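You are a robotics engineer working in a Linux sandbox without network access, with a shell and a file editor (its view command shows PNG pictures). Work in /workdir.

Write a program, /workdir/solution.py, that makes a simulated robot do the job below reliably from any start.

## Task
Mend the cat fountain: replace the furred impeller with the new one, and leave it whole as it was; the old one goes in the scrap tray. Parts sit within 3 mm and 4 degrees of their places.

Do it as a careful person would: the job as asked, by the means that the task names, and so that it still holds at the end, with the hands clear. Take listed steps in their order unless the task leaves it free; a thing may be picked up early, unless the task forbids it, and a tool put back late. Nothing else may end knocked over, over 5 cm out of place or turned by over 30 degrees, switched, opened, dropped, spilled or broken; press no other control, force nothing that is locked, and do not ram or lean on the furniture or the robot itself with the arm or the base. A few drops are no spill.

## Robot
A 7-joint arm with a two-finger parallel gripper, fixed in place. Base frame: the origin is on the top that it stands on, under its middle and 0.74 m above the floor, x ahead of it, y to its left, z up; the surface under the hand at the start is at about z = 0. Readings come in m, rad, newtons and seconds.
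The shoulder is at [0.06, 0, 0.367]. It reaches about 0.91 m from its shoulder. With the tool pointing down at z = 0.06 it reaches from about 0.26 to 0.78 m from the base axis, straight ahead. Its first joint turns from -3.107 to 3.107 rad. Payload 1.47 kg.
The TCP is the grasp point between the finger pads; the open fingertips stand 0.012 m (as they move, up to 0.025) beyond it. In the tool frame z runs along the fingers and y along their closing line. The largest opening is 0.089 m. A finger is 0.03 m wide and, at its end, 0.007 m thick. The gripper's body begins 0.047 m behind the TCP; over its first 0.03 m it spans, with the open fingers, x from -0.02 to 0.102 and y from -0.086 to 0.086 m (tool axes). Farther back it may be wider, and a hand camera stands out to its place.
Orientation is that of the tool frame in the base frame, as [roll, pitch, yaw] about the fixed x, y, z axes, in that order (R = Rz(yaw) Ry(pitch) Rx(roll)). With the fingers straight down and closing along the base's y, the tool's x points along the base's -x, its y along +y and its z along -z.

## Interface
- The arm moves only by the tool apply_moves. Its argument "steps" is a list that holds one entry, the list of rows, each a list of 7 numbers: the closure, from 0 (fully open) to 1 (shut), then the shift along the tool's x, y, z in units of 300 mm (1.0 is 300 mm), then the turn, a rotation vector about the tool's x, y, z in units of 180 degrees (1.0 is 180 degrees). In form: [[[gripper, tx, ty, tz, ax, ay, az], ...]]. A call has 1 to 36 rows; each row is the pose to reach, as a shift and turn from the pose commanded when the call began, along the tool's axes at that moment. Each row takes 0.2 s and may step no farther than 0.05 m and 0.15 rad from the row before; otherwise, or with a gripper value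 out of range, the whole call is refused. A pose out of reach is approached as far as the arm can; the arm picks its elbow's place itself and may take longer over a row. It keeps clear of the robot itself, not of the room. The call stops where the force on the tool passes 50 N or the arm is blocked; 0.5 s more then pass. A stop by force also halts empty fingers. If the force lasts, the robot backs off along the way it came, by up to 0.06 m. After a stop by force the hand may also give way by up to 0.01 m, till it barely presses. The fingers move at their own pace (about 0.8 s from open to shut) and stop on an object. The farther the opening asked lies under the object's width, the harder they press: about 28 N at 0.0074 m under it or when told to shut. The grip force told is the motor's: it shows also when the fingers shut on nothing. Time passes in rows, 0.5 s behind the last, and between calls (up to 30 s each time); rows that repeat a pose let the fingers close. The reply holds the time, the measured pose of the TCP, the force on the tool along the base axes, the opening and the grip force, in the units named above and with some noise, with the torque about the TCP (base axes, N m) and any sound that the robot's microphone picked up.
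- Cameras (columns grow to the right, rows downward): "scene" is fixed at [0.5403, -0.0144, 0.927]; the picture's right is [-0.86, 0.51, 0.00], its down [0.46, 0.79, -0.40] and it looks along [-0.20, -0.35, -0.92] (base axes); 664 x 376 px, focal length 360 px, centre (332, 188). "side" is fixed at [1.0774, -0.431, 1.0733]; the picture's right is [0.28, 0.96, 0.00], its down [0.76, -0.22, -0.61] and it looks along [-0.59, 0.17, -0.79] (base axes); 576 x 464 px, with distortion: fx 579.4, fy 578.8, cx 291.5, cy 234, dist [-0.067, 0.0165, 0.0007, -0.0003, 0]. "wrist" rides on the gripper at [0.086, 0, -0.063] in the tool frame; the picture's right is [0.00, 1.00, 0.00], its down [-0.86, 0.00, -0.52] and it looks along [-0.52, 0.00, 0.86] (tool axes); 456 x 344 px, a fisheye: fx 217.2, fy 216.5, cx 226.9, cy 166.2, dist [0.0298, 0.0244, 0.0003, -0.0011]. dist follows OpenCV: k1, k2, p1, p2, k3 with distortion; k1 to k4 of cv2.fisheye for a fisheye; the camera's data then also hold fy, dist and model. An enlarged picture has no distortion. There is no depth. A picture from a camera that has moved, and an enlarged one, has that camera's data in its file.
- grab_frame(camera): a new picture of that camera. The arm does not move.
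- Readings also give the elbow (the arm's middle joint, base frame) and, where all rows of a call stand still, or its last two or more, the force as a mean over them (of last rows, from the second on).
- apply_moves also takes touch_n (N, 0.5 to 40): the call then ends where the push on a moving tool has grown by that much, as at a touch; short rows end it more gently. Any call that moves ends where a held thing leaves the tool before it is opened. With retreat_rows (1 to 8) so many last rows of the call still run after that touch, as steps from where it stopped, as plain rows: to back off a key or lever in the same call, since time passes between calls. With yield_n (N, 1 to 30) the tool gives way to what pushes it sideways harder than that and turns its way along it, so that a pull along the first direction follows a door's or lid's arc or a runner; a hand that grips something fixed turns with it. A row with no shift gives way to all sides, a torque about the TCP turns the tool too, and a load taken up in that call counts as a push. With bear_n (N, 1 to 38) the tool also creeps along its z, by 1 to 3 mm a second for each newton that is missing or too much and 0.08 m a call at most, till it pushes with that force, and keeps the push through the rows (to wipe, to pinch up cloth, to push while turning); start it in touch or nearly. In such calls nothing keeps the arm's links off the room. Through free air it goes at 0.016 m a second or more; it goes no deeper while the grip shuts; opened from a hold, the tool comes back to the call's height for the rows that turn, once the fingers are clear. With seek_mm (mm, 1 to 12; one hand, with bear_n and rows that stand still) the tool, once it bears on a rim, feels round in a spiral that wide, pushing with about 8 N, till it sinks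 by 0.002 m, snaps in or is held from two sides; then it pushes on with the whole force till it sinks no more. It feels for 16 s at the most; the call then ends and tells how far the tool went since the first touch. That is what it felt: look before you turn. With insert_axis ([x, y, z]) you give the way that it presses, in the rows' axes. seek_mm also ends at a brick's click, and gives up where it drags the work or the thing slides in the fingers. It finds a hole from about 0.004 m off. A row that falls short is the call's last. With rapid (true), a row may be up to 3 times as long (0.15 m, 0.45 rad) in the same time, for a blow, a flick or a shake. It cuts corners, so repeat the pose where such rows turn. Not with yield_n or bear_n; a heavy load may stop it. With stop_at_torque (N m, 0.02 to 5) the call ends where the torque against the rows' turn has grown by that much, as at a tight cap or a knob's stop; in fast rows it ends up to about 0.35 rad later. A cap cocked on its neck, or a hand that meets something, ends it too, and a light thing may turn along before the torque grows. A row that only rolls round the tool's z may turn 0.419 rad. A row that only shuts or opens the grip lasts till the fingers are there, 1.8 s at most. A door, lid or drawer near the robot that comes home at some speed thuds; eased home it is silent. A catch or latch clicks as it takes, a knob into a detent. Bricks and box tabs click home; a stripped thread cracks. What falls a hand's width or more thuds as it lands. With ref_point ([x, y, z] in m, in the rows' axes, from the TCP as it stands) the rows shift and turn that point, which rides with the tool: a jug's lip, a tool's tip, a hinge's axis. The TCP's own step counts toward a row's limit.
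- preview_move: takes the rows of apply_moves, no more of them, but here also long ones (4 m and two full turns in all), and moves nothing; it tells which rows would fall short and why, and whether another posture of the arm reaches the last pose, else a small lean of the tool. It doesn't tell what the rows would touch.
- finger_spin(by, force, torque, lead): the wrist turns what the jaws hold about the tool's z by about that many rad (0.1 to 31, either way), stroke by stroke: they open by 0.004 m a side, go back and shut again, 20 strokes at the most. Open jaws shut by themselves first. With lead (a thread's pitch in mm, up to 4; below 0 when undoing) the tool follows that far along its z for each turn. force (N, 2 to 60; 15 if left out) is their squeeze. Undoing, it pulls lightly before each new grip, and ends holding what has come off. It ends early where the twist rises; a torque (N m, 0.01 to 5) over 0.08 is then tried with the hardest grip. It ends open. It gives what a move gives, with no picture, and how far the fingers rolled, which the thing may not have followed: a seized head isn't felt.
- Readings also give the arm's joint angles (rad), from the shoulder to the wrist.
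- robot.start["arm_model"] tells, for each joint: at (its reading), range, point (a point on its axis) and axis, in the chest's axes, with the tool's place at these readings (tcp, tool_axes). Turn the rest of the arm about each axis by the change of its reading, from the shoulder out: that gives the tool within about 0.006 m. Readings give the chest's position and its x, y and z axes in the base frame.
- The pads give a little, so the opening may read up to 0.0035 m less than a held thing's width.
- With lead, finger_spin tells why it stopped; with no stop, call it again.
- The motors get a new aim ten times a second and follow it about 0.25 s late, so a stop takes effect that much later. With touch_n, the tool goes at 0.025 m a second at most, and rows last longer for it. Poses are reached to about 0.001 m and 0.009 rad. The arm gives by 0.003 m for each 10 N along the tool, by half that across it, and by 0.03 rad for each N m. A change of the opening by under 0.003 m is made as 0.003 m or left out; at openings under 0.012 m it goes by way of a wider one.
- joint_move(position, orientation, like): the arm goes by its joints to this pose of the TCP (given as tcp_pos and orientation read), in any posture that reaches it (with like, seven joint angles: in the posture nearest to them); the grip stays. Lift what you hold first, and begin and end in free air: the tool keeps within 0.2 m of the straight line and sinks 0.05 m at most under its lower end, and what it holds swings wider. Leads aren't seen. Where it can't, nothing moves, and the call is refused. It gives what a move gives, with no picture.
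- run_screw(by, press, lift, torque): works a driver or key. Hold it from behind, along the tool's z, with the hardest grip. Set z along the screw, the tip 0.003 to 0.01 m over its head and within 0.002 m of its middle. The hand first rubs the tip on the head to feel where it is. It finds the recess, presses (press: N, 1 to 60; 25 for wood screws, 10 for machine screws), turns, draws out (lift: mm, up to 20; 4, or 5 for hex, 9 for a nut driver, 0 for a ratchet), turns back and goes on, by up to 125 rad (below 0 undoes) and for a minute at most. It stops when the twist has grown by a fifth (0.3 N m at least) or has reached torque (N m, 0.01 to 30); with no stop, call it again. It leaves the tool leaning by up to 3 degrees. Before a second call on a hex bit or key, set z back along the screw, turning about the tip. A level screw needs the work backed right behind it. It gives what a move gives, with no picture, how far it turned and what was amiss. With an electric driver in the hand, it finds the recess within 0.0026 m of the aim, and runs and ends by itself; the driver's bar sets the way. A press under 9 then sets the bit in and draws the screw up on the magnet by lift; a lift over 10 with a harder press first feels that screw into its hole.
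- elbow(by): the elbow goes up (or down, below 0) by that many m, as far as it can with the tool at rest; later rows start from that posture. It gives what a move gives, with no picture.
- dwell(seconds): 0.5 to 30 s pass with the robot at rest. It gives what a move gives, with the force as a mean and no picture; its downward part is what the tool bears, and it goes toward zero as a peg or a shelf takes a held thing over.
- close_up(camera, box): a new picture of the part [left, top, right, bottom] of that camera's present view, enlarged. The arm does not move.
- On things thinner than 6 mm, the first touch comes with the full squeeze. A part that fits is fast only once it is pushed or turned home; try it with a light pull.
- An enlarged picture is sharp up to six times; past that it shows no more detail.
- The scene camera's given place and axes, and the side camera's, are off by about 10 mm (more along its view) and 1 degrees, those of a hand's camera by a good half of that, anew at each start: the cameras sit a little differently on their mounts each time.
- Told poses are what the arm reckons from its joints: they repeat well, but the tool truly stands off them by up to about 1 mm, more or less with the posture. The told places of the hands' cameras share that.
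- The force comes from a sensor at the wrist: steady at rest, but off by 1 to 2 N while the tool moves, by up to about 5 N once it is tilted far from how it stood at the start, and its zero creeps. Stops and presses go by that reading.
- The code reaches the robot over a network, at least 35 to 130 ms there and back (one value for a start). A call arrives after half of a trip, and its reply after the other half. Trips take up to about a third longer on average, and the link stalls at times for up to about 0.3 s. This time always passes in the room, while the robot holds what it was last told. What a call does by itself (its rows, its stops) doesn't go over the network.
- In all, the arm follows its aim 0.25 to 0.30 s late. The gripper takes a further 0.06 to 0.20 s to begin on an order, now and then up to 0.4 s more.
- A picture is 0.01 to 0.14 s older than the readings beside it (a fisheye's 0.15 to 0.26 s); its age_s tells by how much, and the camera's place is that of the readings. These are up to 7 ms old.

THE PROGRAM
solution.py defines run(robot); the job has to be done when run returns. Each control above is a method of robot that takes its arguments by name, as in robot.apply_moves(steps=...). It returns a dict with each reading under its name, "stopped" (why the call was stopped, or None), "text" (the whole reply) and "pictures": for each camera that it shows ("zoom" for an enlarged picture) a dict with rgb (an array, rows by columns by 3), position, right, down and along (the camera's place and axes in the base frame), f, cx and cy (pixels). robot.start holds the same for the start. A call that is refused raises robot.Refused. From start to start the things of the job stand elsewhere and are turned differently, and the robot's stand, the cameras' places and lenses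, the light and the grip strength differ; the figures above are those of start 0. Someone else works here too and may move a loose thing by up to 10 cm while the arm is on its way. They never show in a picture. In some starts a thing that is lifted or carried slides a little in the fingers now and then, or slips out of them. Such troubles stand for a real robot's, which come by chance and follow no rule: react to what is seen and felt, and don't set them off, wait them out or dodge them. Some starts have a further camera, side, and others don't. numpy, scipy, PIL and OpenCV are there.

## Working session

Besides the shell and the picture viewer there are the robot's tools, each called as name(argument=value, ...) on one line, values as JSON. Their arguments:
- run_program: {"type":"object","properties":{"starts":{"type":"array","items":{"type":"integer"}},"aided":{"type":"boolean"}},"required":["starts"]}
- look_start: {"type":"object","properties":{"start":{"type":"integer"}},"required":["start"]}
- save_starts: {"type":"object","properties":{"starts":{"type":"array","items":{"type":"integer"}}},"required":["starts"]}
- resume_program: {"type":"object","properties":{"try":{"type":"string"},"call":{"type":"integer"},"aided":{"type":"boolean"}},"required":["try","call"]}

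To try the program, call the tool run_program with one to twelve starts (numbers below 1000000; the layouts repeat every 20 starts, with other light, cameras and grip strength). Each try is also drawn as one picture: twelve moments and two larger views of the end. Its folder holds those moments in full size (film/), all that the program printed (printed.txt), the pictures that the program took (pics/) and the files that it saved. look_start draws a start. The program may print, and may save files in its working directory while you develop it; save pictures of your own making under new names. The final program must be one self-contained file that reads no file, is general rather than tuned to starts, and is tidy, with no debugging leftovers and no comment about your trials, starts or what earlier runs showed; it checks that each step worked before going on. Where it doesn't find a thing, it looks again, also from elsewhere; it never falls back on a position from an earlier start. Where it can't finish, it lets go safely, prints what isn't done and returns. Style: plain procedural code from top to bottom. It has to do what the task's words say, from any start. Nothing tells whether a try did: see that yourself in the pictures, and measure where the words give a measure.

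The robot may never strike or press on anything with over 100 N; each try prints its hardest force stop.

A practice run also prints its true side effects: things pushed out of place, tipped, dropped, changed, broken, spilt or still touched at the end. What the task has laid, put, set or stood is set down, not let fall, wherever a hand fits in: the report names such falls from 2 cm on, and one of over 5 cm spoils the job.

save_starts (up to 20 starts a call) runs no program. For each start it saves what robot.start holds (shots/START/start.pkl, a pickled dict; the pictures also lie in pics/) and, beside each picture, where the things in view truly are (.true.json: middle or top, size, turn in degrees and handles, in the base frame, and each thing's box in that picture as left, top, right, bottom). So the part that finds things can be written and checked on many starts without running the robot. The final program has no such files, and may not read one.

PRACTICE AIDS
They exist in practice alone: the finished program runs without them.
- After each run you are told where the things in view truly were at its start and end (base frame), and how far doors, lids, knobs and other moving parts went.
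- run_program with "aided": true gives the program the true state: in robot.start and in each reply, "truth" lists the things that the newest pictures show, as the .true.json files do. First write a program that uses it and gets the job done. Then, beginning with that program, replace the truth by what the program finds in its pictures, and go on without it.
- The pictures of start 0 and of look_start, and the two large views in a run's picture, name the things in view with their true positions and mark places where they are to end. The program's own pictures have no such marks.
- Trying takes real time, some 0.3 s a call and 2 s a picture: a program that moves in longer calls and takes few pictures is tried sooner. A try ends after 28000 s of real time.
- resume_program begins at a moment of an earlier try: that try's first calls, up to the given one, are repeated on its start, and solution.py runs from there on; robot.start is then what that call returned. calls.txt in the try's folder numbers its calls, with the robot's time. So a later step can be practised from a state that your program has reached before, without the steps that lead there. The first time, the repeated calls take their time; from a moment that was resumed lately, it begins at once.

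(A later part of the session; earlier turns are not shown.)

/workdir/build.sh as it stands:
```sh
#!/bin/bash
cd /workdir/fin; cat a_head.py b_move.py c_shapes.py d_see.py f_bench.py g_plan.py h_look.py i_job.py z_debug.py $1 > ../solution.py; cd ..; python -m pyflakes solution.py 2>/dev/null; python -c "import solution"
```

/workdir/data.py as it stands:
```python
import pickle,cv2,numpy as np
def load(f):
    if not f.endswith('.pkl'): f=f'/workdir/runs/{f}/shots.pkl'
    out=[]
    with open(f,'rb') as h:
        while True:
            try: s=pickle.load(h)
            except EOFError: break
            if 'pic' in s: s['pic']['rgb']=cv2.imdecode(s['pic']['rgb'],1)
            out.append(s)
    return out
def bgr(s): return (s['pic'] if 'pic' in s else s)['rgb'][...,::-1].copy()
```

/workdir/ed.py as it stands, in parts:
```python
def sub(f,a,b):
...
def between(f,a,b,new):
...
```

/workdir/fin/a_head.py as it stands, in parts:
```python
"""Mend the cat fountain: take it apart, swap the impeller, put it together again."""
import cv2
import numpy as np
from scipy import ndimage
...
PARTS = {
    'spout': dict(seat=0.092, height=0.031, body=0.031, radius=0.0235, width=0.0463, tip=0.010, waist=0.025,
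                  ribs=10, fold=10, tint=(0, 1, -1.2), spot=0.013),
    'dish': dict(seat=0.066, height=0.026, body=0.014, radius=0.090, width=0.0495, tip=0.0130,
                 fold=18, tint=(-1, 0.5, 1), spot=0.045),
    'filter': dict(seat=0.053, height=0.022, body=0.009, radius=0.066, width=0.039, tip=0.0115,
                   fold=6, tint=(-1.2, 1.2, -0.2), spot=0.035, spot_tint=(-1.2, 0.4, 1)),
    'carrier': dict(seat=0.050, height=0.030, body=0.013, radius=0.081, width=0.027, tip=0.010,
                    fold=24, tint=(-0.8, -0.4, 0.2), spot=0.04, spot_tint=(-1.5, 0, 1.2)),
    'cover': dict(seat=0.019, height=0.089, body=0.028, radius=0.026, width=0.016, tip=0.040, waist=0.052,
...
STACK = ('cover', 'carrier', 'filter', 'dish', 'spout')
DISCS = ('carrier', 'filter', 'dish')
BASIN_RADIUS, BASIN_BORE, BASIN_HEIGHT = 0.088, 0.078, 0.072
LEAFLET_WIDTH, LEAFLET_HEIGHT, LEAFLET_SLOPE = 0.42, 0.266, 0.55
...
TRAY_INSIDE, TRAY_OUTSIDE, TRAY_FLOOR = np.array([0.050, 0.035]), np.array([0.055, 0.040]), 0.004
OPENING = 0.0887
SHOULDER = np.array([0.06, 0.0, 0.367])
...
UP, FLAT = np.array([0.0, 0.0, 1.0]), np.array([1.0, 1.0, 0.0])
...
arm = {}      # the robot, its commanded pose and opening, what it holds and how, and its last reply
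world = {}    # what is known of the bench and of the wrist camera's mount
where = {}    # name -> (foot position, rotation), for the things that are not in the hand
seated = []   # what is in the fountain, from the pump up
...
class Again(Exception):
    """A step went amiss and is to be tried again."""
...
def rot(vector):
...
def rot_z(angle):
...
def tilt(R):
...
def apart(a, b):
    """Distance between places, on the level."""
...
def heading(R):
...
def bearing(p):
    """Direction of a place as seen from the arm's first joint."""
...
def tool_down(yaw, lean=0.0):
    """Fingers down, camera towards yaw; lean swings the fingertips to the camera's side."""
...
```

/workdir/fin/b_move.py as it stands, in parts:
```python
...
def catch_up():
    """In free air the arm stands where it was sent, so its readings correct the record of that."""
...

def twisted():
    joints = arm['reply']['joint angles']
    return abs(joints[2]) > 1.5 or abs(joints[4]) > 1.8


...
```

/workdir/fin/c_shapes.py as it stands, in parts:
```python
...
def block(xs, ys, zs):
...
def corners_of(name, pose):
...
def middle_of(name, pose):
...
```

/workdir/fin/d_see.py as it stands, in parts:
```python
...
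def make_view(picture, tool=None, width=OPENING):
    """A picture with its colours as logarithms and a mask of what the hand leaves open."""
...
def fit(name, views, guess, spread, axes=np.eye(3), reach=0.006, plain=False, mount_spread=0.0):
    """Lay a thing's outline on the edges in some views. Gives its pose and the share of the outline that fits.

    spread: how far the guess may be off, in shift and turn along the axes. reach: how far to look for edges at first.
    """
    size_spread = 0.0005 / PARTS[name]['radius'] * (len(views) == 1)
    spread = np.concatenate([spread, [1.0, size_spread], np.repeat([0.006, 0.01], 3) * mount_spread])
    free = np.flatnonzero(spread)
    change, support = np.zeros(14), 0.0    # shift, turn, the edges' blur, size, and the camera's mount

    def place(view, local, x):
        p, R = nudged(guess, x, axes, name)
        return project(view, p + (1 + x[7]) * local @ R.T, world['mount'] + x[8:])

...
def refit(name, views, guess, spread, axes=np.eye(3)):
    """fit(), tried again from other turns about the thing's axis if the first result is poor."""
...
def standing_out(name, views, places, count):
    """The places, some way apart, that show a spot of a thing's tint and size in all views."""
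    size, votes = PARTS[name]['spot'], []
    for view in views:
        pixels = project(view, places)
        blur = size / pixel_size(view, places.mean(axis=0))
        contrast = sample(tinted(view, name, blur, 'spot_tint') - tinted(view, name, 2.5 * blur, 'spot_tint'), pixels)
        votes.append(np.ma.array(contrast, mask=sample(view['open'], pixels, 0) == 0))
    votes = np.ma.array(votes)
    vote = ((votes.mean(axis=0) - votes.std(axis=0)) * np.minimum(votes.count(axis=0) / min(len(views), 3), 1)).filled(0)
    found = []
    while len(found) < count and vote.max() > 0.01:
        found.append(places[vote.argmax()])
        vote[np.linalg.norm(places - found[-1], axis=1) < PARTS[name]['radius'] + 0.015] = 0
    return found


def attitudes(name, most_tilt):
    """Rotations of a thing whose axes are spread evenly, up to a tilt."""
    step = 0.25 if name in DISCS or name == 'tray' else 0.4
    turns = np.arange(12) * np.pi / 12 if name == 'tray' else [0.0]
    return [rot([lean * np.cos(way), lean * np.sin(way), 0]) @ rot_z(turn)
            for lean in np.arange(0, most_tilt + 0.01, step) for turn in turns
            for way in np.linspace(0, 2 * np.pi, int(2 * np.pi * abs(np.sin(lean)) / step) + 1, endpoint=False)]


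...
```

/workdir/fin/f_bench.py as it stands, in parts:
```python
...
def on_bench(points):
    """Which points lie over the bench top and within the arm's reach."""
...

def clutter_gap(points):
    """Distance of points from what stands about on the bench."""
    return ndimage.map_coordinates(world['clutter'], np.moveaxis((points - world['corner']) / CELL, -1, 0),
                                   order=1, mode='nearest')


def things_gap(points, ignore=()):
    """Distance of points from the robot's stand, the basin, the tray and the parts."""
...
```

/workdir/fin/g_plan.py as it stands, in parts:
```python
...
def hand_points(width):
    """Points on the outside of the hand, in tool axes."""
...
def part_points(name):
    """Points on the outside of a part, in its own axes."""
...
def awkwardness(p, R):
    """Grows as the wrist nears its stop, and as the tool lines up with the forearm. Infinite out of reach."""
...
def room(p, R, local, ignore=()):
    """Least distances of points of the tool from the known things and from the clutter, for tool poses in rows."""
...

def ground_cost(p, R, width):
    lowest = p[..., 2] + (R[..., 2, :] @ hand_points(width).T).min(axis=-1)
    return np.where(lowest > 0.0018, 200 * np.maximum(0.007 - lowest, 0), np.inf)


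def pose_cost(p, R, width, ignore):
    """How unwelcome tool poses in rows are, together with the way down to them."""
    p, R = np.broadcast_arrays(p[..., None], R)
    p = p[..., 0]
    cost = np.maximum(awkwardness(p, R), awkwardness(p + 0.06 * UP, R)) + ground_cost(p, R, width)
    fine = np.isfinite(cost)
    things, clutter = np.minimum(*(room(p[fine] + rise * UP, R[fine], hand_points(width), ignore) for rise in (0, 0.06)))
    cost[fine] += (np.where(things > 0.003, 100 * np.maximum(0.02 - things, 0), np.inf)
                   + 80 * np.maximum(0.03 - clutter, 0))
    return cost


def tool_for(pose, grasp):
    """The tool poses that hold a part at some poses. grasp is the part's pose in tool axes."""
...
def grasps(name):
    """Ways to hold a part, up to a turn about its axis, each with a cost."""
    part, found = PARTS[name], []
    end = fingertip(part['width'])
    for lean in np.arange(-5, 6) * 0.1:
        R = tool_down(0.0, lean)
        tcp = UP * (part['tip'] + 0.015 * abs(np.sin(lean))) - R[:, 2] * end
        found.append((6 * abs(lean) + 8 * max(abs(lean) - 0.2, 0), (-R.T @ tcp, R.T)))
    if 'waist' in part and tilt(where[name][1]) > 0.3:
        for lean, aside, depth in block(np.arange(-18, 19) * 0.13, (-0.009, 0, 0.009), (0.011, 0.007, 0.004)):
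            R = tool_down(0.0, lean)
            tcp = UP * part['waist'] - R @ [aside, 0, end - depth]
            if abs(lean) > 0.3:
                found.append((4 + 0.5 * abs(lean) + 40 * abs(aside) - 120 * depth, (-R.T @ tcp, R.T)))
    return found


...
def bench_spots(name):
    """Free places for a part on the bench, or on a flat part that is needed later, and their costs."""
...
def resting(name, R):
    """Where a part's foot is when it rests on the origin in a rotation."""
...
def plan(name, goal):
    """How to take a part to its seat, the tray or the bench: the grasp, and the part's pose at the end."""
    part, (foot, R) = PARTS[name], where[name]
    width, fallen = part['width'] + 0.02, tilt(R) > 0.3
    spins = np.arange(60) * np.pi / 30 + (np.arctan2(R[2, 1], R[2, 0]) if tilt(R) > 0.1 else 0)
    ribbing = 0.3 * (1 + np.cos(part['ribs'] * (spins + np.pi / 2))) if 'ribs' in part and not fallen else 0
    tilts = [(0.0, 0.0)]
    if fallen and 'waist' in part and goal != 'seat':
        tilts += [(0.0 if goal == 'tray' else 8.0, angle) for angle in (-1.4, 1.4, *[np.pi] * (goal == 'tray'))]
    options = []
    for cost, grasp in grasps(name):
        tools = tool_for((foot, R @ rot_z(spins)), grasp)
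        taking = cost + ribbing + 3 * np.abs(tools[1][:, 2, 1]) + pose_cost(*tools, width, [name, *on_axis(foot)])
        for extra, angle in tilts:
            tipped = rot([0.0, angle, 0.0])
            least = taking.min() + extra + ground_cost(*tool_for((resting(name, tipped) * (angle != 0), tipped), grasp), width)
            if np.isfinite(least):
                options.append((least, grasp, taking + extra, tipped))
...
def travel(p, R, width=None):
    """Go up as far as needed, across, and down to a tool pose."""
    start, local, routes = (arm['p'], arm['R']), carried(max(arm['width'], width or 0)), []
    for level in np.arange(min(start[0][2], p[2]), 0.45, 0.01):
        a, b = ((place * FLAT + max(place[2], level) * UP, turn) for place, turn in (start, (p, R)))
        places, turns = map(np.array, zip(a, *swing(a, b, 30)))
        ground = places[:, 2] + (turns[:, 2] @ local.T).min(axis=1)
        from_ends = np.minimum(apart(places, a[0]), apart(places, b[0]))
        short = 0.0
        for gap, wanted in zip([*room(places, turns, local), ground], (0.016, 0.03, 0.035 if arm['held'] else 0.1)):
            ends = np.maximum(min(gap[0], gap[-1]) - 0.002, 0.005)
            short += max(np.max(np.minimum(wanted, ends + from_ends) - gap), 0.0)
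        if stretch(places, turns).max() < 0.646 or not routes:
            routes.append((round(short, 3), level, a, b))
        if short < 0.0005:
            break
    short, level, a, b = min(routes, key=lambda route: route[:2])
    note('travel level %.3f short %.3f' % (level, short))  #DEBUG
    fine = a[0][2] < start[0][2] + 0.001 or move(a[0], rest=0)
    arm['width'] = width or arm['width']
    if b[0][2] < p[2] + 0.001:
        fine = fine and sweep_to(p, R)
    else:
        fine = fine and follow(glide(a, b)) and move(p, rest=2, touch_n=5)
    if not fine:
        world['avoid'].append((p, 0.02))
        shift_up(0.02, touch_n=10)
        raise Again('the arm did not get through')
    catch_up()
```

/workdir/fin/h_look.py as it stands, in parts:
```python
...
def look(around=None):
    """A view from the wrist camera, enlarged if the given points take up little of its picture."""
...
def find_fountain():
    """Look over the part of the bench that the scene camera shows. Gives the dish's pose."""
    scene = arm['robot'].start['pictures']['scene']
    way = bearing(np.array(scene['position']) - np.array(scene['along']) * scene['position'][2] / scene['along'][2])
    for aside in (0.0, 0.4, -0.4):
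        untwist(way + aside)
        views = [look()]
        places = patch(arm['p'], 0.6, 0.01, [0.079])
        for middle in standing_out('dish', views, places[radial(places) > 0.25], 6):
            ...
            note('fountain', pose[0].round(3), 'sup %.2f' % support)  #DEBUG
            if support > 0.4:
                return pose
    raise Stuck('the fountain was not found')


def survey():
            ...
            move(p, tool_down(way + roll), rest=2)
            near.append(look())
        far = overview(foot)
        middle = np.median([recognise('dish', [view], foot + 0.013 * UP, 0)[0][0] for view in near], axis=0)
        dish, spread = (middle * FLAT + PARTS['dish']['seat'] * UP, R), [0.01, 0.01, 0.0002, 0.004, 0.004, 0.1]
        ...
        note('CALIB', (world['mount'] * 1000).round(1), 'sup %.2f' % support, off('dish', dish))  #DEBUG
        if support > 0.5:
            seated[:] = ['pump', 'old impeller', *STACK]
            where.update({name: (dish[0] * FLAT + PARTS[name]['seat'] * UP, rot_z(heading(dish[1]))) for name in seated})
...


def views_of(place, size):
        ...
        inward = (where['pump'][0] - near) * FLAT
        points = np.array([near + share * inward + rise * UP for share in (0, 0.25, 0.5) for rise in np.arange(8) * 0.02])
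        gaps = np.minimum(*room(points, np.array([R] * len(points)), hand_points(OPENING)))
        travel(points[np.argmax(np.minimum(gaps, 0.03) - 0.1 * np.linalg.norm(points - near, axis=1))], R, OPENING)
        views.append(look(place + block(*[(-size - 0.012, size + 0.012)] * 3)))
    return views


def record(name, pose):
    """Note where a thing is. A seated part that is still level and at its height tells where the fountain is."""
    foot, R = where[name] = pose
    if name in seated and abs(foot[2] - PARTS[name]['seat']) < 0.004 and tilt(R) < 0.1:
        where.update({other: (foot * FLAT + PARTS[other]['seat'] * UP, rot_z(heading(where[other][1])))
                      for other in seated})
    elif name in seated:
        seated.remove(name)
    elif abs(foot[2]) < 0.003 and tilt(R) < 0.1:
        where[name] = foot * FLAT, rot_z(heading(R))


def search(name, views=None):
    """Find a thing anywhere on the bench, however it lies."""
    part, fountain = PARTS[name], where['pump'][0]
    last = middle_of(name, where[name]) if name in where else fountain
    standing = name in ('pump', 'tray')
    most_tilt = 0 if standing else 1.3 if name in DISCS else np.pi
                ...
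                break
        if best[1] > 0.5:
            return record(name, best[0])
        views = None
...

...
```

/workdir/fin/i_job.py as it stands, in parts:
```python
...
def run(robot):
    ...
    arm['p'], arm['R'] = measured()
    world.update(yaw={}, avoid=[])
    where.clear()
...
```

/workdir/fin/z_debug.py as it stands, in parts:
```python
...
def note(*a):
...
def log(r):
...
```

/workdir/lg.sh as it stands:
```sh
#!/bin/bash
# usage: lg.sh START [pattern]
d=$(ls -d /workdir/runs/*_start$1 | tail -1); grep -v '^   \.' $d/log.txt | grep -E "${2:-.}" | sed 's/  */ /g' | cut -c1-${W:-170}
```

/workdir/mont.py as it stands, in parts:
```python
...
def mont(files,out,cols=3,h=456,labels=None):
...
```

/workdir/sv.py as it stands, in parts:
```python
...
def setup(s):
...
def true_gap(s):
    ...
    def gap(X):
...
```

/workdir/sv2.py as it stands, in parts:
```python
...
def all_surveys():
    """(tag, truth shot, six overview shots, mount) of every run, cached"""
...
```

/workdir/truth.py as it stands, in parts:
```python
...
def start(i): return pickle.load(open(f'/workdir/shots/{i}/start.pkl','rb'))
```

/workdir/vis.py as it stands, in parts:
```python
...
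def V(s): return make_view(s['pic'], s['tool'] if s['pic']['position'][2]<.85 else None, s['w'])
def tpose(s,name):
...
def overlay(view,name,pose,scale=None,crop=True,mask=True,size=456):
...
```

```bash
cd /workdir && cat > t_x.py <<'E'
import glob
from vis import *
S=load('/workdir/runs/018_start112/shots.pkl'); world['mount']=S[14]['mount']; where.update(S[14]['where'])
n='new impeller'; W=[V(S[13]),V(S[14])]; est=S[15]['where'][n]; tp=tpose(S[14],n)
print(est[0],tp[0])
p,s=refit(n,W,(tp[0]+[-.002,0,0],tp[1]),[.02,.02,.02,.3,.3,.3]); print(p[0],tilt(p[1]),s)
ims=[overlay(w,n,q,size=340) for q in (est,p) for w in W]
where.update(S[49]['where']); W=[V(S[49]),V(S[50])]; print(S[50]['truth'][n])
c=np.array(S[50]['truth'][n]['centre']); R=rot([np.pi,0,0]); p,s=refit(n,W,(c+[-.002,0,.0135],R),[.02,.02,.02,.3,.3,.3]); print(p[0],tilt(p[1]),s)
ims+=[overlay(w,n,p,size=340) for w in W]+[cv2.resize(bgr(S[k]),(340,340)) for k in (49,50)]
mont(ims,'v1.png',4,340)
E
python t_x.py
```

```text
[ 0.4877896  -0.59236996  0.00515013] [ 4.90e-01 -5.92e-01  5.00e-04]
[ 0.4877238  -0.59234068  0.0051736 ] 0.01581817200226184 0.7511771023273468
{'name': 'new impeller', 'centre': [0.33, -0.586, 0.02], 'size': [0.022, 0.022, 0.027], 'yaw': -91.0, 'tilt': 180, 'foot_top_z': [0.006, 0.033]}
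[ 0.32754184 -0.58513937  0.0345403 ] 3.1202017591442877 0.592528447508812
```

View /workdir/v1.png

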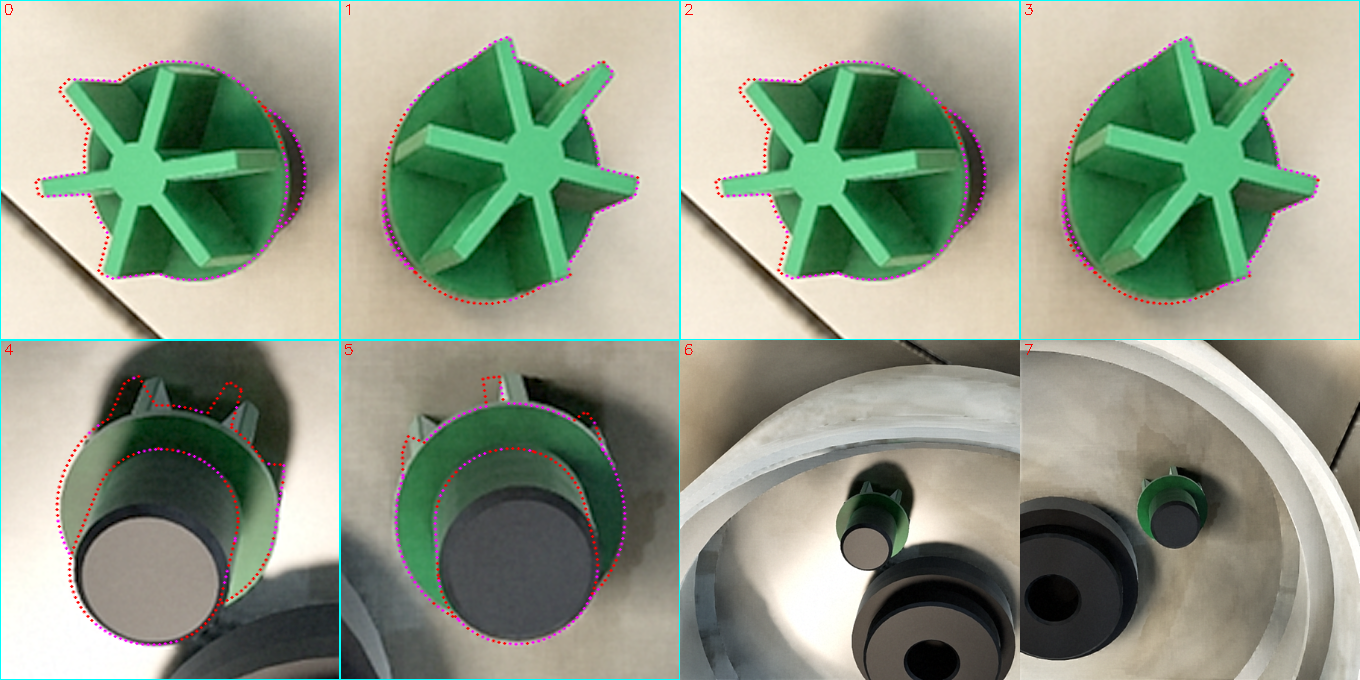

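```bash
cd /workdir && python - <<'E'
from ed import *
sub('d_see.py',"* (len(views) == 1)","* (not mount_spread)")
between('d_see.py',"    step = 0.25 if name in DISCS","    turns =","    step = 0.25 if name in DISCS or name == 'tray' else np.pi / 8\n")
sub('a_head.py',"                 fold=18,","                 floor=0.010, fold=18,")
sub('a_head.py',"                   fold=6, tint=(-1.2","                   floor=0.009, fold=6, tint=(-1.2")
sub('a_head.py',"                    fold=24,","                    floor=0.0035, fold=24,")
sub('a_head.py',"BASIN_RADIUS, BASIN_BORE, BASIN_HEIGHT = 0.088, 0.078, 0.072","BASIN_RADIUS, BASIN_BORE, BASIN_HEIGHT, BASIN_FLOOR = 0.088, 0.078, 0.072, 0.006")
sub('f_bench.py',"def clutter_gap(","""def floor_at(points, ignore=()):
    \"\"\"Height of what a thing would rest on at some points: the bench, the basin, the tray or a flat part.\"\"\"
    floors = [BASIN_FLOOR * (apart(points, where['pump'][0]) < BASIN_BORE)]
    for name, (foot, R) in where.items():
        if name == 'tray' and name not in ignore:
            floors.append(TRAY_FLOOR * np.all(np.abs((points - foot) @ R[:, :2]) < TRAY_INSIDE, axis=-1))
        elif name in DISCS and name not in ignore and tilt(R) < 0.1:
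            floors.append((foot[2] + PARTS[name]['floor']) * (apart(points, foot) < PARTS[name]['radius']))
    return np.max(floors, axis=0)


def clutter_gap(""")
between('h_look.py',"def record(","def search(",'''def record(name, pose):
    """Note where a thing is, resting on what is under it. A seated part tells where the whole fountain is."""
    foot, R = where[name] = pose
    level = tilt(R) < 0.1
    if name in seated and abs(foot[2] - PARTS[name]['seat']) < 0.008 and level:
        where.update({other: (foot * FLAT + PARTS[other]['seat'] * UP, rot_z(heading(where[other][1])))
                      for other in seated})
        return
    if name in seated:
        seated.remove(name)
    lowest = foot[2] if level else corners_of(name, pose)[:, 2].min()
    afloat = lowest - floor_at(middle_of(name, pose), [name])
    if abs(afloat) < 0.008 and (level or name not in DISCS):
        where[name] = foot - afloat * UP, rot_z(heading(R)) if level else R


''')
between('h_look.py',"        points = np.array([near + share","        views.append(look(place",'''        points = np.array([near + share * inward + rise * UP for share in (0, 0.25, 0.5) for rise in np.arange(12) * 0.02])
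        things, clutter = room(points, np.array([R] * len(points)), hand_points(OPENING))
        worth = np.minimum(clutter, 0.03) + 10 * np.minimum(things, 0.025) - 0.1 * np.linalg.norm(points - near, axis=1)
        with suppress(Again):
            travel(points[worth.argmax()], R, OPENING)
''')
sub('a_head.py',"import cv2\n","from contextlib import suppress\n\nimport cv2\n")
sub('h_look.py',"        if best[1] > 0.5:\n","        if best[1] > 0.45:\n")
sub('h_look.py',"            if support > 0.4:\n                return pose","            if support > 0.3:\n                return pose")
sub('h_look.py',"        if support > 0.5:\n            seated[:]","        if support > 0.4:\n            seated[:]")
sub('h_look.py',"    scene = arm['robot'].start['pictures']['scene']\n","    scene = world['scene']\n")
sub('i_job.py',"    world.update(yaw={}, avoid=[])","    world.update(yaw={}, avoid=[], scene=make_view(robot.start['pictures']['scene']))")
sub('h_look.py',"            near.append(look())\n        far","            near.append(look())\n        raise_elbow()\n        far")
sub('b_move.py',"def twisted():","""def raise_elbow():
    \"\"\"Turns of the hand make the elbow sag to one side; bring it back up, with the tool at rest in free air.\"\"\"
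    elbow = np.array(arm['reply']['elbow']) - SHOULDER
    if abs((elbow @ rot_z(bearing(arm['p'])))[1]) > 0.07:
        with suppress(arm['robot'].Refused):
            arm['reply'] = arm['robot'].elbow(by=0.3)
            log(arm['reply'])  #DEBUG
            note('ELBOW', (elbow @ rot_z(bearing(arm['p']))).round(2), ((np.array(arm['reply']['elbow']) - SHOULDER) @ rot_z(bearing(arm['p']))).round(2))  #DEBUG


def twisted():""")
sub('g_plan.py',"""        raise Again('the arm did not get through')
    catch_up()""","""        raise Again('the arm did not get through')
    raise_elbow()
    catch_up()""")
# inverted parts
between('g_plan.py',"        for lean, aside, depth in block(","    return found",'''        for lean, aside, depth in block(np.arange(-24, 24) * np.pi / 24, (-0.009, 0, 0.009), (0.011, 0.007, 0.004)):
            R = tool_down(0.0, lean)
            tcp = UP * part['waist'] - R @ [aside, 0, end - depth + 0.003 * max(-np.cos(lean), 0)]
            if abs(lean) > 0.3:
                found.append((4 + 0.5 * abs(lean) + 40 * abs(aside) - 120 * depth, (-R.T @ tcp, R.T)))
''')
between('g_plan.py',"        tilts += [","    options = []",'''        tilts += [(cost * (goal != 'tray'), angle) for cost, angle in ((8.0, -1.4), (8.0, 1.4), (16.0, np.pi))]
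''')
between('g_plan.py',"def ground_cost","def pose_cost",'''def ground_cost(p, R, width, floor=0.0):
    lowest = p[..., 2] + (R[..., 2, :] @ hand_points(width).T).min(axis=-1) - floor
    return np.where(lowest > 0.0018, 200 * np.maximum(0.007 - lowest, 0), np.inf)


''')
sub('g_plan.py',"awkwardness(p + 0.06 * UP, R)) + ground_cost(p, R, width)","awkwardness(p + 0.06 * UP, R))\n    cost += ground_cost(p, R, width, floor_at(p, ignore))")
E
./build.sh; cat t_plan.py | head -60
```

```text
import os,time; os.environ['VIS']='a_head c_shapes d_see f_bench g_plan'
from sv import *
import vis
vis.note=lambda *a:None
maps=pickle.load(open('maps.pkl','rb')); arm['held']=None
for r in RUNS:
    s=load(r)[-1]; setup(s); world.update(maps[r]); gap=true_gap(s); t=time.time()
    world['yaw']={n:heading(where['dish'][1]) for n in PARTS}; world['avoid']=[]
    for n in ('dish','filter'):
        f,c=bench_spots(n)
        if len(c): world['avoid'].append((f[0],PARTS[n]['radius']))
    out=[]
    for n,g in [*((n,'bench') for n in STACK[::-1]),('old impeller','tray'),*((n,'seat') for n in ('new impeller',*STACK))]:
        pl=plan(n,g); world['avoid']=[]
        if pl is None: out.append(n+':NONE'); break
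        gr,end=pl; H=hand_points(PARTS[n]['width']+.02)
        tg=[gap(p+H@R.T).min() for p,R in (tool_for(where[n],gr),tool_for(end,gr))]+[gap(end[0]+part_points(n)@end[1].T).min()]
        lean=tilt(-gr[1]); txt=''
        if min(tg)<.015: txt+=' gap%s'%np.round(np.array(tg)*1000).astype(int)
        if lean>.05: txt+=' L%.1f'%lean
        if g=='bench' and end[0][2]>.01: txt+=' pile'
        if g=='bench' and apart(end[0],where['pump'][0])>.3: txt+=' far%.2f'%apart(end[0],where['pump'][0])
        if txt: out.append(n[:6]+'>'+g[0]+txt)
        where[n]=end
        if n in seated: seated.remove(n)
        if g=='seat': seated.append(n)
    print(r[-2:],'%.0fs'%(time.time()-t),' | '.join(out))
```

```bash
cd /workdir && cat > t_plan.py <<'E'
import os,time,sys; os.environ['VIS']='a_head c_shapes d_see f_bench g_plan'
from sv2 import *
import vis
from multiprocessing import Pool
vis.note=lambda *a:None
maps=pickle.load(open('maps.pkl','rb')); arm['held']=None; C=all_surveys()
LIE={'spout':1.13,'cover':np.pi/2,'old impeller':1.3,'new impeller':1.3}
def fallen(n,a,b,rng,kind):
    for _ in range(200):
        ang=np.pi if kind=='inv' else LIE[n]; R=rot_z(rng.uniform(0,7))@rot([0,ang,0])@rot_z(rng.uniform(0,7))
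        m=(a+(b-a)*rng.uniform())*FLAT+np.append(rng.normal(0,.035,2),0)
        f=m-R[:,2]*PARTS[n]['height']/2*FLAT; f=f+resting(n,R)+floor_at(m,[n])*UP
        X=corners_of(n,(f,R))
        if things_gap(X+.002*UP,[n]).min()>0 and clutter_gap(X).min()>0 and on_bench(m[None])[0]: return f,R
def one(r):
    s=dict(truth=C[r][0]); setup(s); world.update(maps[r]); gap=true_gap(s); t=time.time(); rng=np.random.default_rng(int(r))
    world['yaw']={n:heading(where['dish'][1]) for n in PARTS}; world['avoid']=[]
    for n in ('dish','filter'):
        f,c=bench_spots(n)
        if len(c): world['avoid'].append((f[0],PARTS[n]['radius']))
    out=[]; res=[]
    for n,g in [*((n,'bench') for n in STACK[::-1]),('old impeller','tray'),*((n,'seat') for n in ('new impeller',*STACK))]:
        pl=plan(n,g); world['avoid']=[]
        if pl is None: out.append(n+':NONE'); break
        gr,end=pl; H=hand_points(PARTS[n]['width']+.02)
        tg=[gap(p+H@R.T).min() for p,R in (tool_for(where[n],gr),tool_for(end,gr))]+[gap(end[0]+part_points(n)@end[1].T).min()]
        lean=tilt(-gr[1]); txt=''
        if min(tg)<.012: txt+=' gap%s'%np.round(np.array(tg)*1000).astype(int)
        if lean>.25: txt+=' L%.1f'%lean
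        if g=='bench' and apart(end[0],where['pump'][0])>.36: txt+=' far%.2f'%apart(end[0],where['pump'][0])
        if txt: out.append(n[:6]+'>'+g[0]+txt)
        if n in seated: seated.remove(n)
        if n in LIE and os.environ.get('FALL'):
            src=where[n][0]
            for kind in ('lie','inv')[:1+(n!='cover')]:
                pose=fallen(n,src,end[0],rng,kind)
                if pose is None: continue
                where[n]=pose; chain=''; reg=False; inb=apart(middle_of(n,pose),where['pump'][0])<.08
                for k in range(5):
                    ch,gg=plan(n,g),g
                    if g!='bench' and (not ch or (g=='seat' and tilt(-ch[0][1])>.35 and not reg)): ch,gg=plan(n,'bench'),'bench'
                    if not ch: chain+='X'; break
                    where[n]=ch[1]; reg=True; chain+=gg[0]+'%.0f'%tilt(ch[1][1])
                    if gg==g and (g!='bench' or tilt(ch[1][1])<.1): break
                else: chain+='X'
                res.append((n,g,kind,'basin' if inb else 'out',chain))
        where[n]=end
        if g=='seat': seated.append(n)
    if out: print(r,'%.0fs'%(time.time()-t),' | '.join(out),flush=True)
    return res
if __name__=='__main__':
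    from collections import Counter
    with Pool(2) as P: R=sum(P.map(one,sys.argv[1:] or list(maps)),[])
    for k in sorted({r[:4] for r in R}): print(*k,dict(Counter(r[4] for r in R if r[:4]==k)))
E
time FALL=1 python t_plan.py $(seq 40 59)
```

```text
43 47s new im>s L0.3
44 55s dish>b far0.52
45 44s new im>s L0.3
46 42s old im>t L0.3
49 53s cover>b far0.38
47 42s new im>s L0.4
50 104s dish>b far0.41 | filter>b far0.41 | carrie>b far0.41
54 43s filter>b far0.38
57 67s dish>b far0.41 | new im>s L0.3
cover bench lie basin {'X': 3}
cover bench lie out {'X': 5, 'b0': 11, 'b1b0': 1}
cover seat lie basin {'X': 4}
cover seat lie out {'b0s0': 9, 'b1b1b1b1b1X': 1, 'X': 6}
new impeller seat inv basin {'X': 2, 'b3b3b3b3b3X': 3}
new impeller seat inv out {'b3b3b3b3b3X': 13, 'X': 2}
new impeller seat lie basin {'X': 3}
new impeller seat lie out {'b0s0': 6, 'b1s0': 2, 'b1b1b1b1b1X': 3, 'X': 5, 'b1b1b1b0s0': 1}
old impeller tray inv basin {'X': 3}
old impeller tray inv out {'t3': 16, 'X': 1}
old impeller tray lie basin {'X': 6}
old impeller tray lie out {'t1': 12, 'X': 2}
spout bench inv out {'b3b1b1b0': 1, 'b1b0': 12, 'b1b1b0': 1, 'b3b1b1b1b1X': 1, 'b3b1b0': 2, 'b1b1b1b1b1X': 3}
spout bench lie out {'b0': 16, 'X': 2, 'b1b1b1b1b1X': 1, 'b1b0': 1}
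spout seat inv out {'b1b1s0': 1, 'b1s0': 11, 'b3b1s0': 3, 'b1b1b1b1b1X': 4, 'b3b1b1s0': 1}
spout seat lie out {'b0s0': 16, 'X': 2, 's0': 1, 'b1s0': 1}
real	7m50.783s
user	14m53.928s
sys	0m28.722s
```

run_program(starts=[108,110,112,116,117,118,119,120,121,122,123,124], aided=true)

```text
start 108: the program ran to its end; ended at 488 s after 319 calls; force stops 0; side effects: none; picture: runs/020_start108/film.png
truly, at the start (base frame, m): fountain basin middle [0.121, -0.569, 0.036], turned 70.0 degrees; new impeller middle [0.333, -0.626, 0.014], turned -17.0 degrees; drinking dish middle [0.121, -0.569, 0.079], turned 70.0 degrees; flower spout middle [0.121, -0.569, 0.108], turned 70.0 degrees; scrap tray inside top [0.08, -0.19, 0.004], turned -90.0 degrees; cat fountain leaflet middle [-0.141, -0.5, 0.133], turned 80.0 degrees; jade cutting middle [0.26, -0.27, 0.094], turned -73.0 degrees; scrap tray middle [0.08, -0.19, 0.011], turned 90.0 degrees
truly, at the end (base frame, m): fountain basin middle [0.12, -0.57, 0.036], turned 70.0 degrees; new impeller middle [0.121, -0.57, 0.028], turned -121.0 degrees; drinking dish middle [0.12, -0.571, 0.079], turned 70.0 degrees; flower spout middle [0.12, -0.57, 0.108], turned 70.0 degrees; furred impeller middle [0.079, -0.202, 0.018], turned 90.0 degrees; scrap tray inside top [0.08, -0.19, 0.004], turned -90.0 degrees; cat fountain leaflet middle [-0.141, -0.5, 0.133], turned 80.0 degrees
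t 488 {'PUSH': 2, 'search': 2}

start 110: the program ran to its end; ended at 609 s after 329 calls; force stops 0; side effects: none; picture: runs/020_start110/film.png
truly, at the start (base frame, m): fountain basin middle [0.588, -0.251, 0.036], turned 114.0 degrees; new impeller middle [0.691, -0.357, 0.014], turned -129.0 degrees; drinking dish middle [0.588, -0.251, 0.079], turned 114.0 degrees; flower spout middle [0.588, -0.251, 0.108], turned 114.0 degrees; scrap tray inside top [0.297, -0.113, 0.004], turned -45.0 degrees; jade cutting middle [0.481, -0.043, 0.094], turned -27.0 degrees; scrap tray middle [0.297, -0.113, 0.011], turned 135.0 degrees
truly, at the end (base frame, m): fountain basin middle [0.582, -0.249, 0.036], turned 114.0 degrees; new impeller middle [0.582, -0.249, 0.028], turned -124.0 degrees; drinking dish middle [0.583, -0.25, 0.079], turned 114.0 degrees; flower spout middle [0.582, -0.248, 0.108], turned 113.0 degrees; furred impeller middle [0.297, -0.113, 0.018], turned 163.0 degrees; scrap tray inside top [0.297, -0.113, 0.004], turned -45.0 degrees; cat fountain leaflet middle [0.439, -0.454, 0.133], turned 132.0 degrees; jade cutting middle [0.481, -0.043, 0.094], turned -27.0 degrees
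t 609 {'PUSH': 4, 'SEEK': 2, 'search': 2}

start 112: the program ran to its end; ended at 502 s after 335 calls; force stops 0; side effects: none; picture: runs/020_start112/film.png
truly, at the start (base frame, m): fountain basin middle [0.325, -0.539, 0.036], turned 166.0 degrees; new impeller middle [0.49, -0.592, 0.014], turned -176.0 degrees; drinking dish middle [0.325, -0.539, 0.079], turned 166.0 degrees; flower spout middle [0.325, -0.539, 0.108], turned 166.0 degrees; scrap tray inside top [0.085, -0.325, 0.004], turned -45.0 degrees; jade cutting middle [0.269, -0.255, 0.094], turned -27.0 degrees; scrap tray middle [0.085, -0.325, 0.011], turned 135.0 degrees
truly, at the end (base frame, m): fountain basin middle [0.324, -0.54, 0.036], turned 166.0 degrees; new impeller middle [0.324, -0.54, 0.028], turned -75.0 degrees; drinking dish middle [0.324, -0.541, 0.079], turned 165.0 degrees; flower spout middle [0.324, -0.541, 0.108], turned 166.0 degrees; furred impeller middle [0.084, -0.324, 0.018], turned 105.0 degrees; scrap tray inside top [0.085, -0.325, 0.004], turned -45.0 degrees; jade cutting middle [0.269, -0.255, 0.094], turned -27.0 degrees
t 502 {'AGAIN': 1, 'PUSH': 1, 'left the tool': 1, 'search': 3}

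start 116: the program ran to its end; ended at 509 s after 324 calls; force stops 0; side effects: none; picture: runs/020_start116/film.png
truly, at the start (base frame, m): fountain basin middle [0.417, -0.438, 0.036], turned 136.0 degrees; new impeller middle [0.436, -0.596, 0.014], turned 157.0 degrees; drinking dish middle [0.417, -0.438, 0.079], turned 136.0 degrees; flower spout middle [0.417, -0.438, 0.108], turned 136.0 degrees; scrap tray inside top [0.085, -0.325, 0.004], turned -45.0 degrees; jade cutting middle [0.269, -0.255, 0.094], turned -27.0 degrees; scrap tray middle [0.085, -0.325, 0.011], turned 135.0 degrees; cedar ring middle [-0.085, -0.438, 0.008], turned -136.0 degrees
truly, at the end (base frame, m): fountain basin middle [0.407, -0.437, 0.036], turned 136.0 degrees; new impeller middle [0.408, -0.437, 0.028], turned -164.0 degrees; drinking dish middle [0.408, -0.438, 0.079], turned 136.0 degrees; flower spout middle [0.407, -0.437, 0.108], turned 136.0 degrees; furred impeller middle [0.084, -0.325, 0.018], turned 105.0 degrees; scrap tray inside top [0.085, -0.325, 0.004], turned -45.0 degrees; jade cutting middle [0.269, -0.255, 0.094], turned -27.0 degrees
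t 509 {'PUSH': 2, 'SEEK': 2, 'search': 2}

start 117: the program ran to its end; ended at 549 s after 351 calls; force stops 0; side effects: none; picture: runs/020_start117/film.png
truly, at the start (base frame, m): fountain basin middle [0.22, -0.593, 0.036], turned 116.0 degrees; new impeller middle [0.103, -0.774, 0.014], turned -84.0 degrees; drinking dish middle [0.22, -0.593, 0.079], turned 116.0 degrees; flower spout middle [0.22, -0.593, 0.108], turned 116.0 degrees; scrap tray inside top [0.13, -0.29, 0.004], turned -90.0 degrees; jade cutting middle [0.31, -0.37, 0.094], turned -73.0 degrees; scrap tray middle [0.13, -0.29, 0.011], turned 90.0 degrees
truly, at the end (base frame, m): fountain basin middle [0.219, -0.592, 0.036], turned 116.0 degrees; new impeller middle [0.22, -0.593, 0.028], turned 115.0 degrees; drinking dish middle [0.219, -0.592, 0.079], turned 116.0 degrees; flower spout middle [0.22, -0.593, 0.108], turned 117.0 degrees; furred impeller middle [0.13, -0.289, 0.018], turned -180.0 degrees; scrap tray inside top [0.13, -0.29, 0.004], turned -90.0 degrees; jade cutting middle [0.31, -0.37, 0.094], turned -73.0 degrees; cat fountain leaflet middle [-0.083, -0.625, 0.133], turned 86.0 degrees
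t 549 {'AGAIN': 1, 'PUSH': 2, 'search': 3}

start 118: the program ran to its end; ended at 511 s after 323 calls; force stops 0; side effects: none; picture: runs/020_start118/film.png
truly, at the start (base frame, m): fountain basin middle [0.424, -0.294, 0.036], turned 136.0 degrees; new impeller middle [0.243, -0.257, 0.014], turned -158.0 degrees; drinking dish middle [0.424, -0.294, 0.079], turned 136.0 degrees; flower spout middle [0.424, -0.294, 0.108], turned 136.0 degrees; scrap tray inside top [0.085, -0.184, 0.004], turned -45.0 degrees; jade cutting middle [0.269, -0.113, 0.094], turned -27.0 degrees; cat fountain leaflet middle [0.236, -0.495, 0.133], turned 126.0 degrees; scrap tray middle [0.085, -0.184, 0.011], turned 135.0 degrees
truly, at the end (base frame, m): fountain basin middle [0.423, -0.295, 0.036], turned 136.0 degrees; new impeller middle [0.423, -0.295, 0.028], turned -102.0 degrees; drinking dish middle [0.422, -0.295, 0.079], turned 136.0 degrees; flower spout middle [0.423, -0.296, 0.108], turned 136.0 degrees; furred impeller middle [0.084, -0.184, 0.018], turned 75.0 degrees; scrap tray inside top [0.085, -0.184, 0.004], turned -45.0 degrees; cat fountain leaflet middle [0.236, -0.495, 0.133], turned 126.0 degrees; jade cutting middle [0.269, -0.113, 0.094], turned -27.0 degrees
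t 511 {'PUSH': 1, 'SEEK': 1, 'search': 3}

start 119: the program ran to its end; ended at 561 s after 334 calls; force stops 0; side effects: none; picture: runs/020_start119/film.png
truly, at the start (base frame, m): fountain basin middle [0.448, 0.097, 0.036], turned -1.0 degrees; new impeller middle [0.227, -0.084, 0.014], turned -108.0 degrees; drinking dish middle [0.448, 0.097, 0.079], turned -1.0 degrees; flower spout middle [0.448, 0.097, 0.108], turned -1.0 degrees; scrap tray inside top [0.76, 0.12, 0.004], turned 180.0 degrees; cat fountain leaflet middle [0.48, 0.398, 0.133], turned 7.0 degrees
truly, at the end (base frame, m): fountain basin middle [0.449, 0.097, 0.036], turned -1.0 degrees; new impeller middle [0.449, 0.096, 0.028], turned -63.0 degrees; drinking dish middle [0.45, 0.096, 0.079], turned -1.0 degrees; flower spout middle [0.449, 0.096, 0.108], turned 0.0 degrees; furred impeller middle [0.761, 0.119, 0.018], turned 89.0 degrees; scrap tray inside top [0.76, 0.12, 0.004], turned 180.0 degrees; cat fountain leaflet middle [0.48, 0.398, 0.133], turned 7.0 degrees
t 561 {'PUSH': 2, 'SEEK': 2, 'search': 2}

start 120: the program ran to its end; ended at 450 s after 307 calls; force stops 0; side effects: none; picture: runs/020_start120/film.png
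truly, at the start (base frame, m): fountain basin middle [0.496, -0.318, 0.036], turned 74.0 degrees; new impeller middle [0.636, -0.213, 0.014], turned 44.0 degrees; drinking dish middle [0.496, -0.318, 0.079], turned 74.0 degrees; flower spout middle [0.496, -0.318, 0.108], turned 74.0 degrees; scrap tray inside top [0.226, -0.113, 0.004], turned -45.0 degrees; cat fountain leaflet middle [0.297, -0.47, 0.133], turned 132.0 degrees; cedar ring middle [0.057, -0.226, 0.008], turned -136.0 degrees; scrap tray middle [0.226, -0.113, 0.011], turned 135.0 degrees; jade cutting middle [0.41, -0.043, 0.094], turned -27.0 degrees
truly, at the end (base frame, m): fountain basin middle [0.496, -0.319, 0.036], turned 74.0 degrees; new impeller middle [0.496, -0.32, 0.028], turned 14.0 degrees; drinking dish middle [0.497, -0.32, 0.079], turned 73.0 degrees; flower spout middle [0.496, -0.32, 0.108], turned 73.0 degrees; furred impeller middle [0.225, -0.111, 0.018], turned 75.0 degrees; scrap tray inside top [0.226, -0.113, 0.004], turned -45.0 degrees; cat fountain leaflet middle [0.297, -0.47, 0.133], turned 132.0 degrees
t 450 {'PUSH': 3, 'SEEK': 3, 'search': 2}

start 121: the program ran to its end; ended at 486 s after 329 calls; force stops 0; side effects: none; picture: runs/020_start121/film.png
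truly, at the start (base frame, m): fountain basin middle [0.462, -0.353, 0.036], turned 130.0 degrees; new impeller middle [0.581, -0.535, 0.014], turned 120.0 degrees; drinking dish middle [0.462, -0.353, 0.079], turned 130.0 degrees; flower spout middle [0.462, -0.353, 0.108], turned 130.0 degrees; scrap tray inside top [0.191, -0.219, 0.004], turned -45.0 degrees; jade cutting middle [0.375, -0.149, 0.094], turned -27.0 degrees
truly, at the end (base frame, m): fountain basin middle [0.46, -0.354, 0.036], turned 130.0 degrees; new impeller middle [0.46, -0.355, 0.028], turned -170.0 degrees; drinking dish middle [0.461, -0.354, 0.079], turned 130.0 degrees; flower spout middle [0.461, -0.355, 0.108], turned 131.0 degrees; furred impeller middle [0.19, -0.219, 0.018], turned 43.0 degrees; scrap tray inside top [0.191, -0.219, 0.004], turned -45.0 degrees; jade cutting middle [0.375, -0.149, 0.094], turned -27.0 degrees
t 486 {'PUSH': 1, 'search': 3}

start 122: the program ran to its end; ended at 439 s after 315 calls; force stops 0; side effects: none; picture: runs/020_start122/film.png
truly, at the start (base frame, m): fountain basin middle [0.173, -0.491, 0.036], turned 59.0 degrees; new impeller middle [0.205, -0.655, 0.014], turned -109.0 degrees; drinking dish middle [0.173, -0.491, 0.079], turned 59.0 degrees; flower spout middle [0.173, -0.491, 0.108], turned 59.0 degrees; scrap tray inside top [0.08, -0.19, 0.004], turned -90.0 degrees; cat fountain leaflet middle [-0.121, -0.576, 0.133], turned 96.0 degrees; scrap tray middle [0.08, -0.19, 0.011], turned 90.0 degrees; cedar ring middle [-0.12, -0.15, 0.008], turned 179.0 degrees; jade cutting middle [0.26, -0.27, 0.094], turned -72.0 degrees
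truly, at the end (base frame, m): fountain basin middle [0.172, -0.493, 0.036], turned 59.0 degrees; new impeller middle [0.171, -0.493, 0.028], turned -61.0 degrees; drinking dish middle [0.173, -0.493, 0.079], turned 59.0 degrees; flower spout middle [0.172, -0.493, 0.108], turned 59.0 degrees; furred impeller middle [0.078, -0.192, 0.018], turned 32.0 degrees; scrap tray inside top [0.08, -0.19, 0.004], turned -90.0 degrees; jade cutting middle [0.26, -0.27, 0.094], turned -72.0 degrees; cat fountain leaflet middle [-0.121, -0.576, 0.133], turned 96.0 degrees
t 439 {'PUSH': 3, 'SEEK': 2, 'search': 2}

start 123: the program ran to its end; ended at 453 s after 316 calls; force stops 0; side effects: none; picture: runs/020_start123/film.png
truly, at the start (base frame, m): fountain basin middle [0.485, -0.378, 0.036], turned -172.0 degrees; new impeller middle [0.58, -0.578, 0.014], turned -168.0 degrees; drinking dish middle [0.485, -0.378, 0.079], turned -172.0 degrees; flower spout middle [0.485, -0.378, 0.108], turned -172.0 degrees; scrap tray inside top [0.191, -0.148, 0.004], turned -45.0 degrees; cat fountain leaflet middle [0.206, -0.455, 0.133], turned 137.0 degrees; scrap tray middle [0.191, -0.148, 0.011], turned 135.0 degrees; jade cutting middle [0.375, -0.078, 0.094], turned -27.0 degrees; cedar ring middle [0.021, -0.262, 0.008], turned -136.0 degrees
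truly, at the end (base frame, m): fountain basin middle [0.486, -0.381, 0.036], turned -173.0 degrees; new impeller middle [0.486, -0.381, 0.028], turned -113.0 degrees; drinking dish middle [0.486, -0.381, 0.079], turned -173.0 degrees; flower spout middle [0.486, -0.381, 0.108], turned -172.0 degrees; furred impeller middle [0.208, -0.166, 0.018], turned -164.0 degrees; scrap tray inside top [0.191, -0.148, 0.004], turned -45.0 degrees; cat fountain leaflet middle [0.206, -0.455, 0.133], turned 137.0 degrees
t 452 {'PUSH': 2, 'SEEK': 2, 'search': 2}

start 124: the program ran to its end; ended at 509 s after 314 calls; force stops 0; side effects: none; picture: runs/020_start124/film.png
truly, at the start (base frame, m): fountain basin middle [0.428, 0.099, 0.036], turned 13.0 degrees; new impeller middle [0.307, -0.094, 0.014], turned -26.0 degrees; drinking dish middle [0.428, 0.099, 0.079], turned 13.0 degrees; flower spout middle [0.428, 0.099, 0.108], turned 13.0 degrees; scrap tray inside top [0.76, 0.12, 0.004], turned 180.0 degrees
truly, at the end (base frame, m): fountain basin middle [0.428, 0.095, 0.036], turned 13.0 degrees; new impeller middle [0.429, 0.095, 0.028], turned 13.0 degrees; drinking dish middle [0.428, 0.095, 0.079], turned 13.0 degrees; flower spout middle [0.429, 0.096, 0.108], turned 13.0 degrees; furred impeller middle [0.762, 0.118, 0.018], turned -91.0 degrees; scrap tray inside top [0.76, 0.12, 0.004], turned 180.0 degrees; cat fountain leaflet middle [0.448, 0.36, 0.133], turned -9.0 degrees
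t 509 {'search': 2}
```

```bash
cd /workdir && ./lg.sh 115 | grep -B4 -A10 AGAIN; grep -B2 -A1 'left the tool' runs/018_start115/log.txt | cut -c1-250
```

```text
[435.7 #51] travel level 0.163 short 0.005
[444.2 #52] confirm filter sup 0.81 moved [ 0.4 0.2 -0.1] ERR [0.2 -1.2 -0.1] yaw -0 tilt 0/0
[448.3 #53] confirm filter sup 0.77 moved [-0.1 0.2 0. ] ERR [0.1 -1.0 -0.0] yaw -0 tilt 0/0
[451.4 #53] travel level 0.148 short 0.006
[454.8 #53] AGAIN filter seat filter
[454.8 #53] travel level 0.178 short 0.005
[458.1 #54] travel level 0.210 short 0.000
[461.6 #55] travel level 0.186 short 0.000
[465.2 #56] travel level 0.186 short 0.000
[468.6 #57] search filter [ 0.708 -0.343 0.03 ] best 0.79 ERR [-0.1 -1.3 1.9] yaw 0 tilt 1/0
[468.6 #57] plan filter seat cost 1.41 lean 0.10 [ 0.529 -0.263 0.053] tilt 0.0
[468.6 #57] travel level 0.255 short 0.007
[484.5 #58] confirm filter sup 0.81 moved [ 0.8 -0.6 -0.3] ERR [0.8 -2.0 1.6] yaw 0 tilt 0/0
[491.2 #59] confirm filter sup 0.79 moved [ 0.4 0.5 -0.3] ERR [1.2 -1.5 1.3] yaw 0 tilt 0/0
[494.5 #59] travel level 0.149 short 0.009
   . 451.4 [0.7062, -0.342, 0.0775] F [0.0, -0.2, -0.6] w 0.0392 27.7 q [-0.4, 1.2, -0.1, 0.8, 0.1, 1.0, -0.0] 
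[451.4 #53] travel level 0.148 short 0.006
   . 453.1 [0.7064, -0.3423, 0.1477] F [-0.3, 0.2, -0.5] w 0.0269 0.1 q [-0.4, 1.1, -0.1, 0.9, 0.1, 1.1, -0.0] stopped in row 3: the held thing left the tool; the commande
   . 454.8 [0.7063, -0.3422, 0.1676] F [0.0, -0.1, -0.2] w 0.0269 0.1 q [-0.4, 1.1, -0.1, 0.8, 0.1, 1.1, -0.0] 
```

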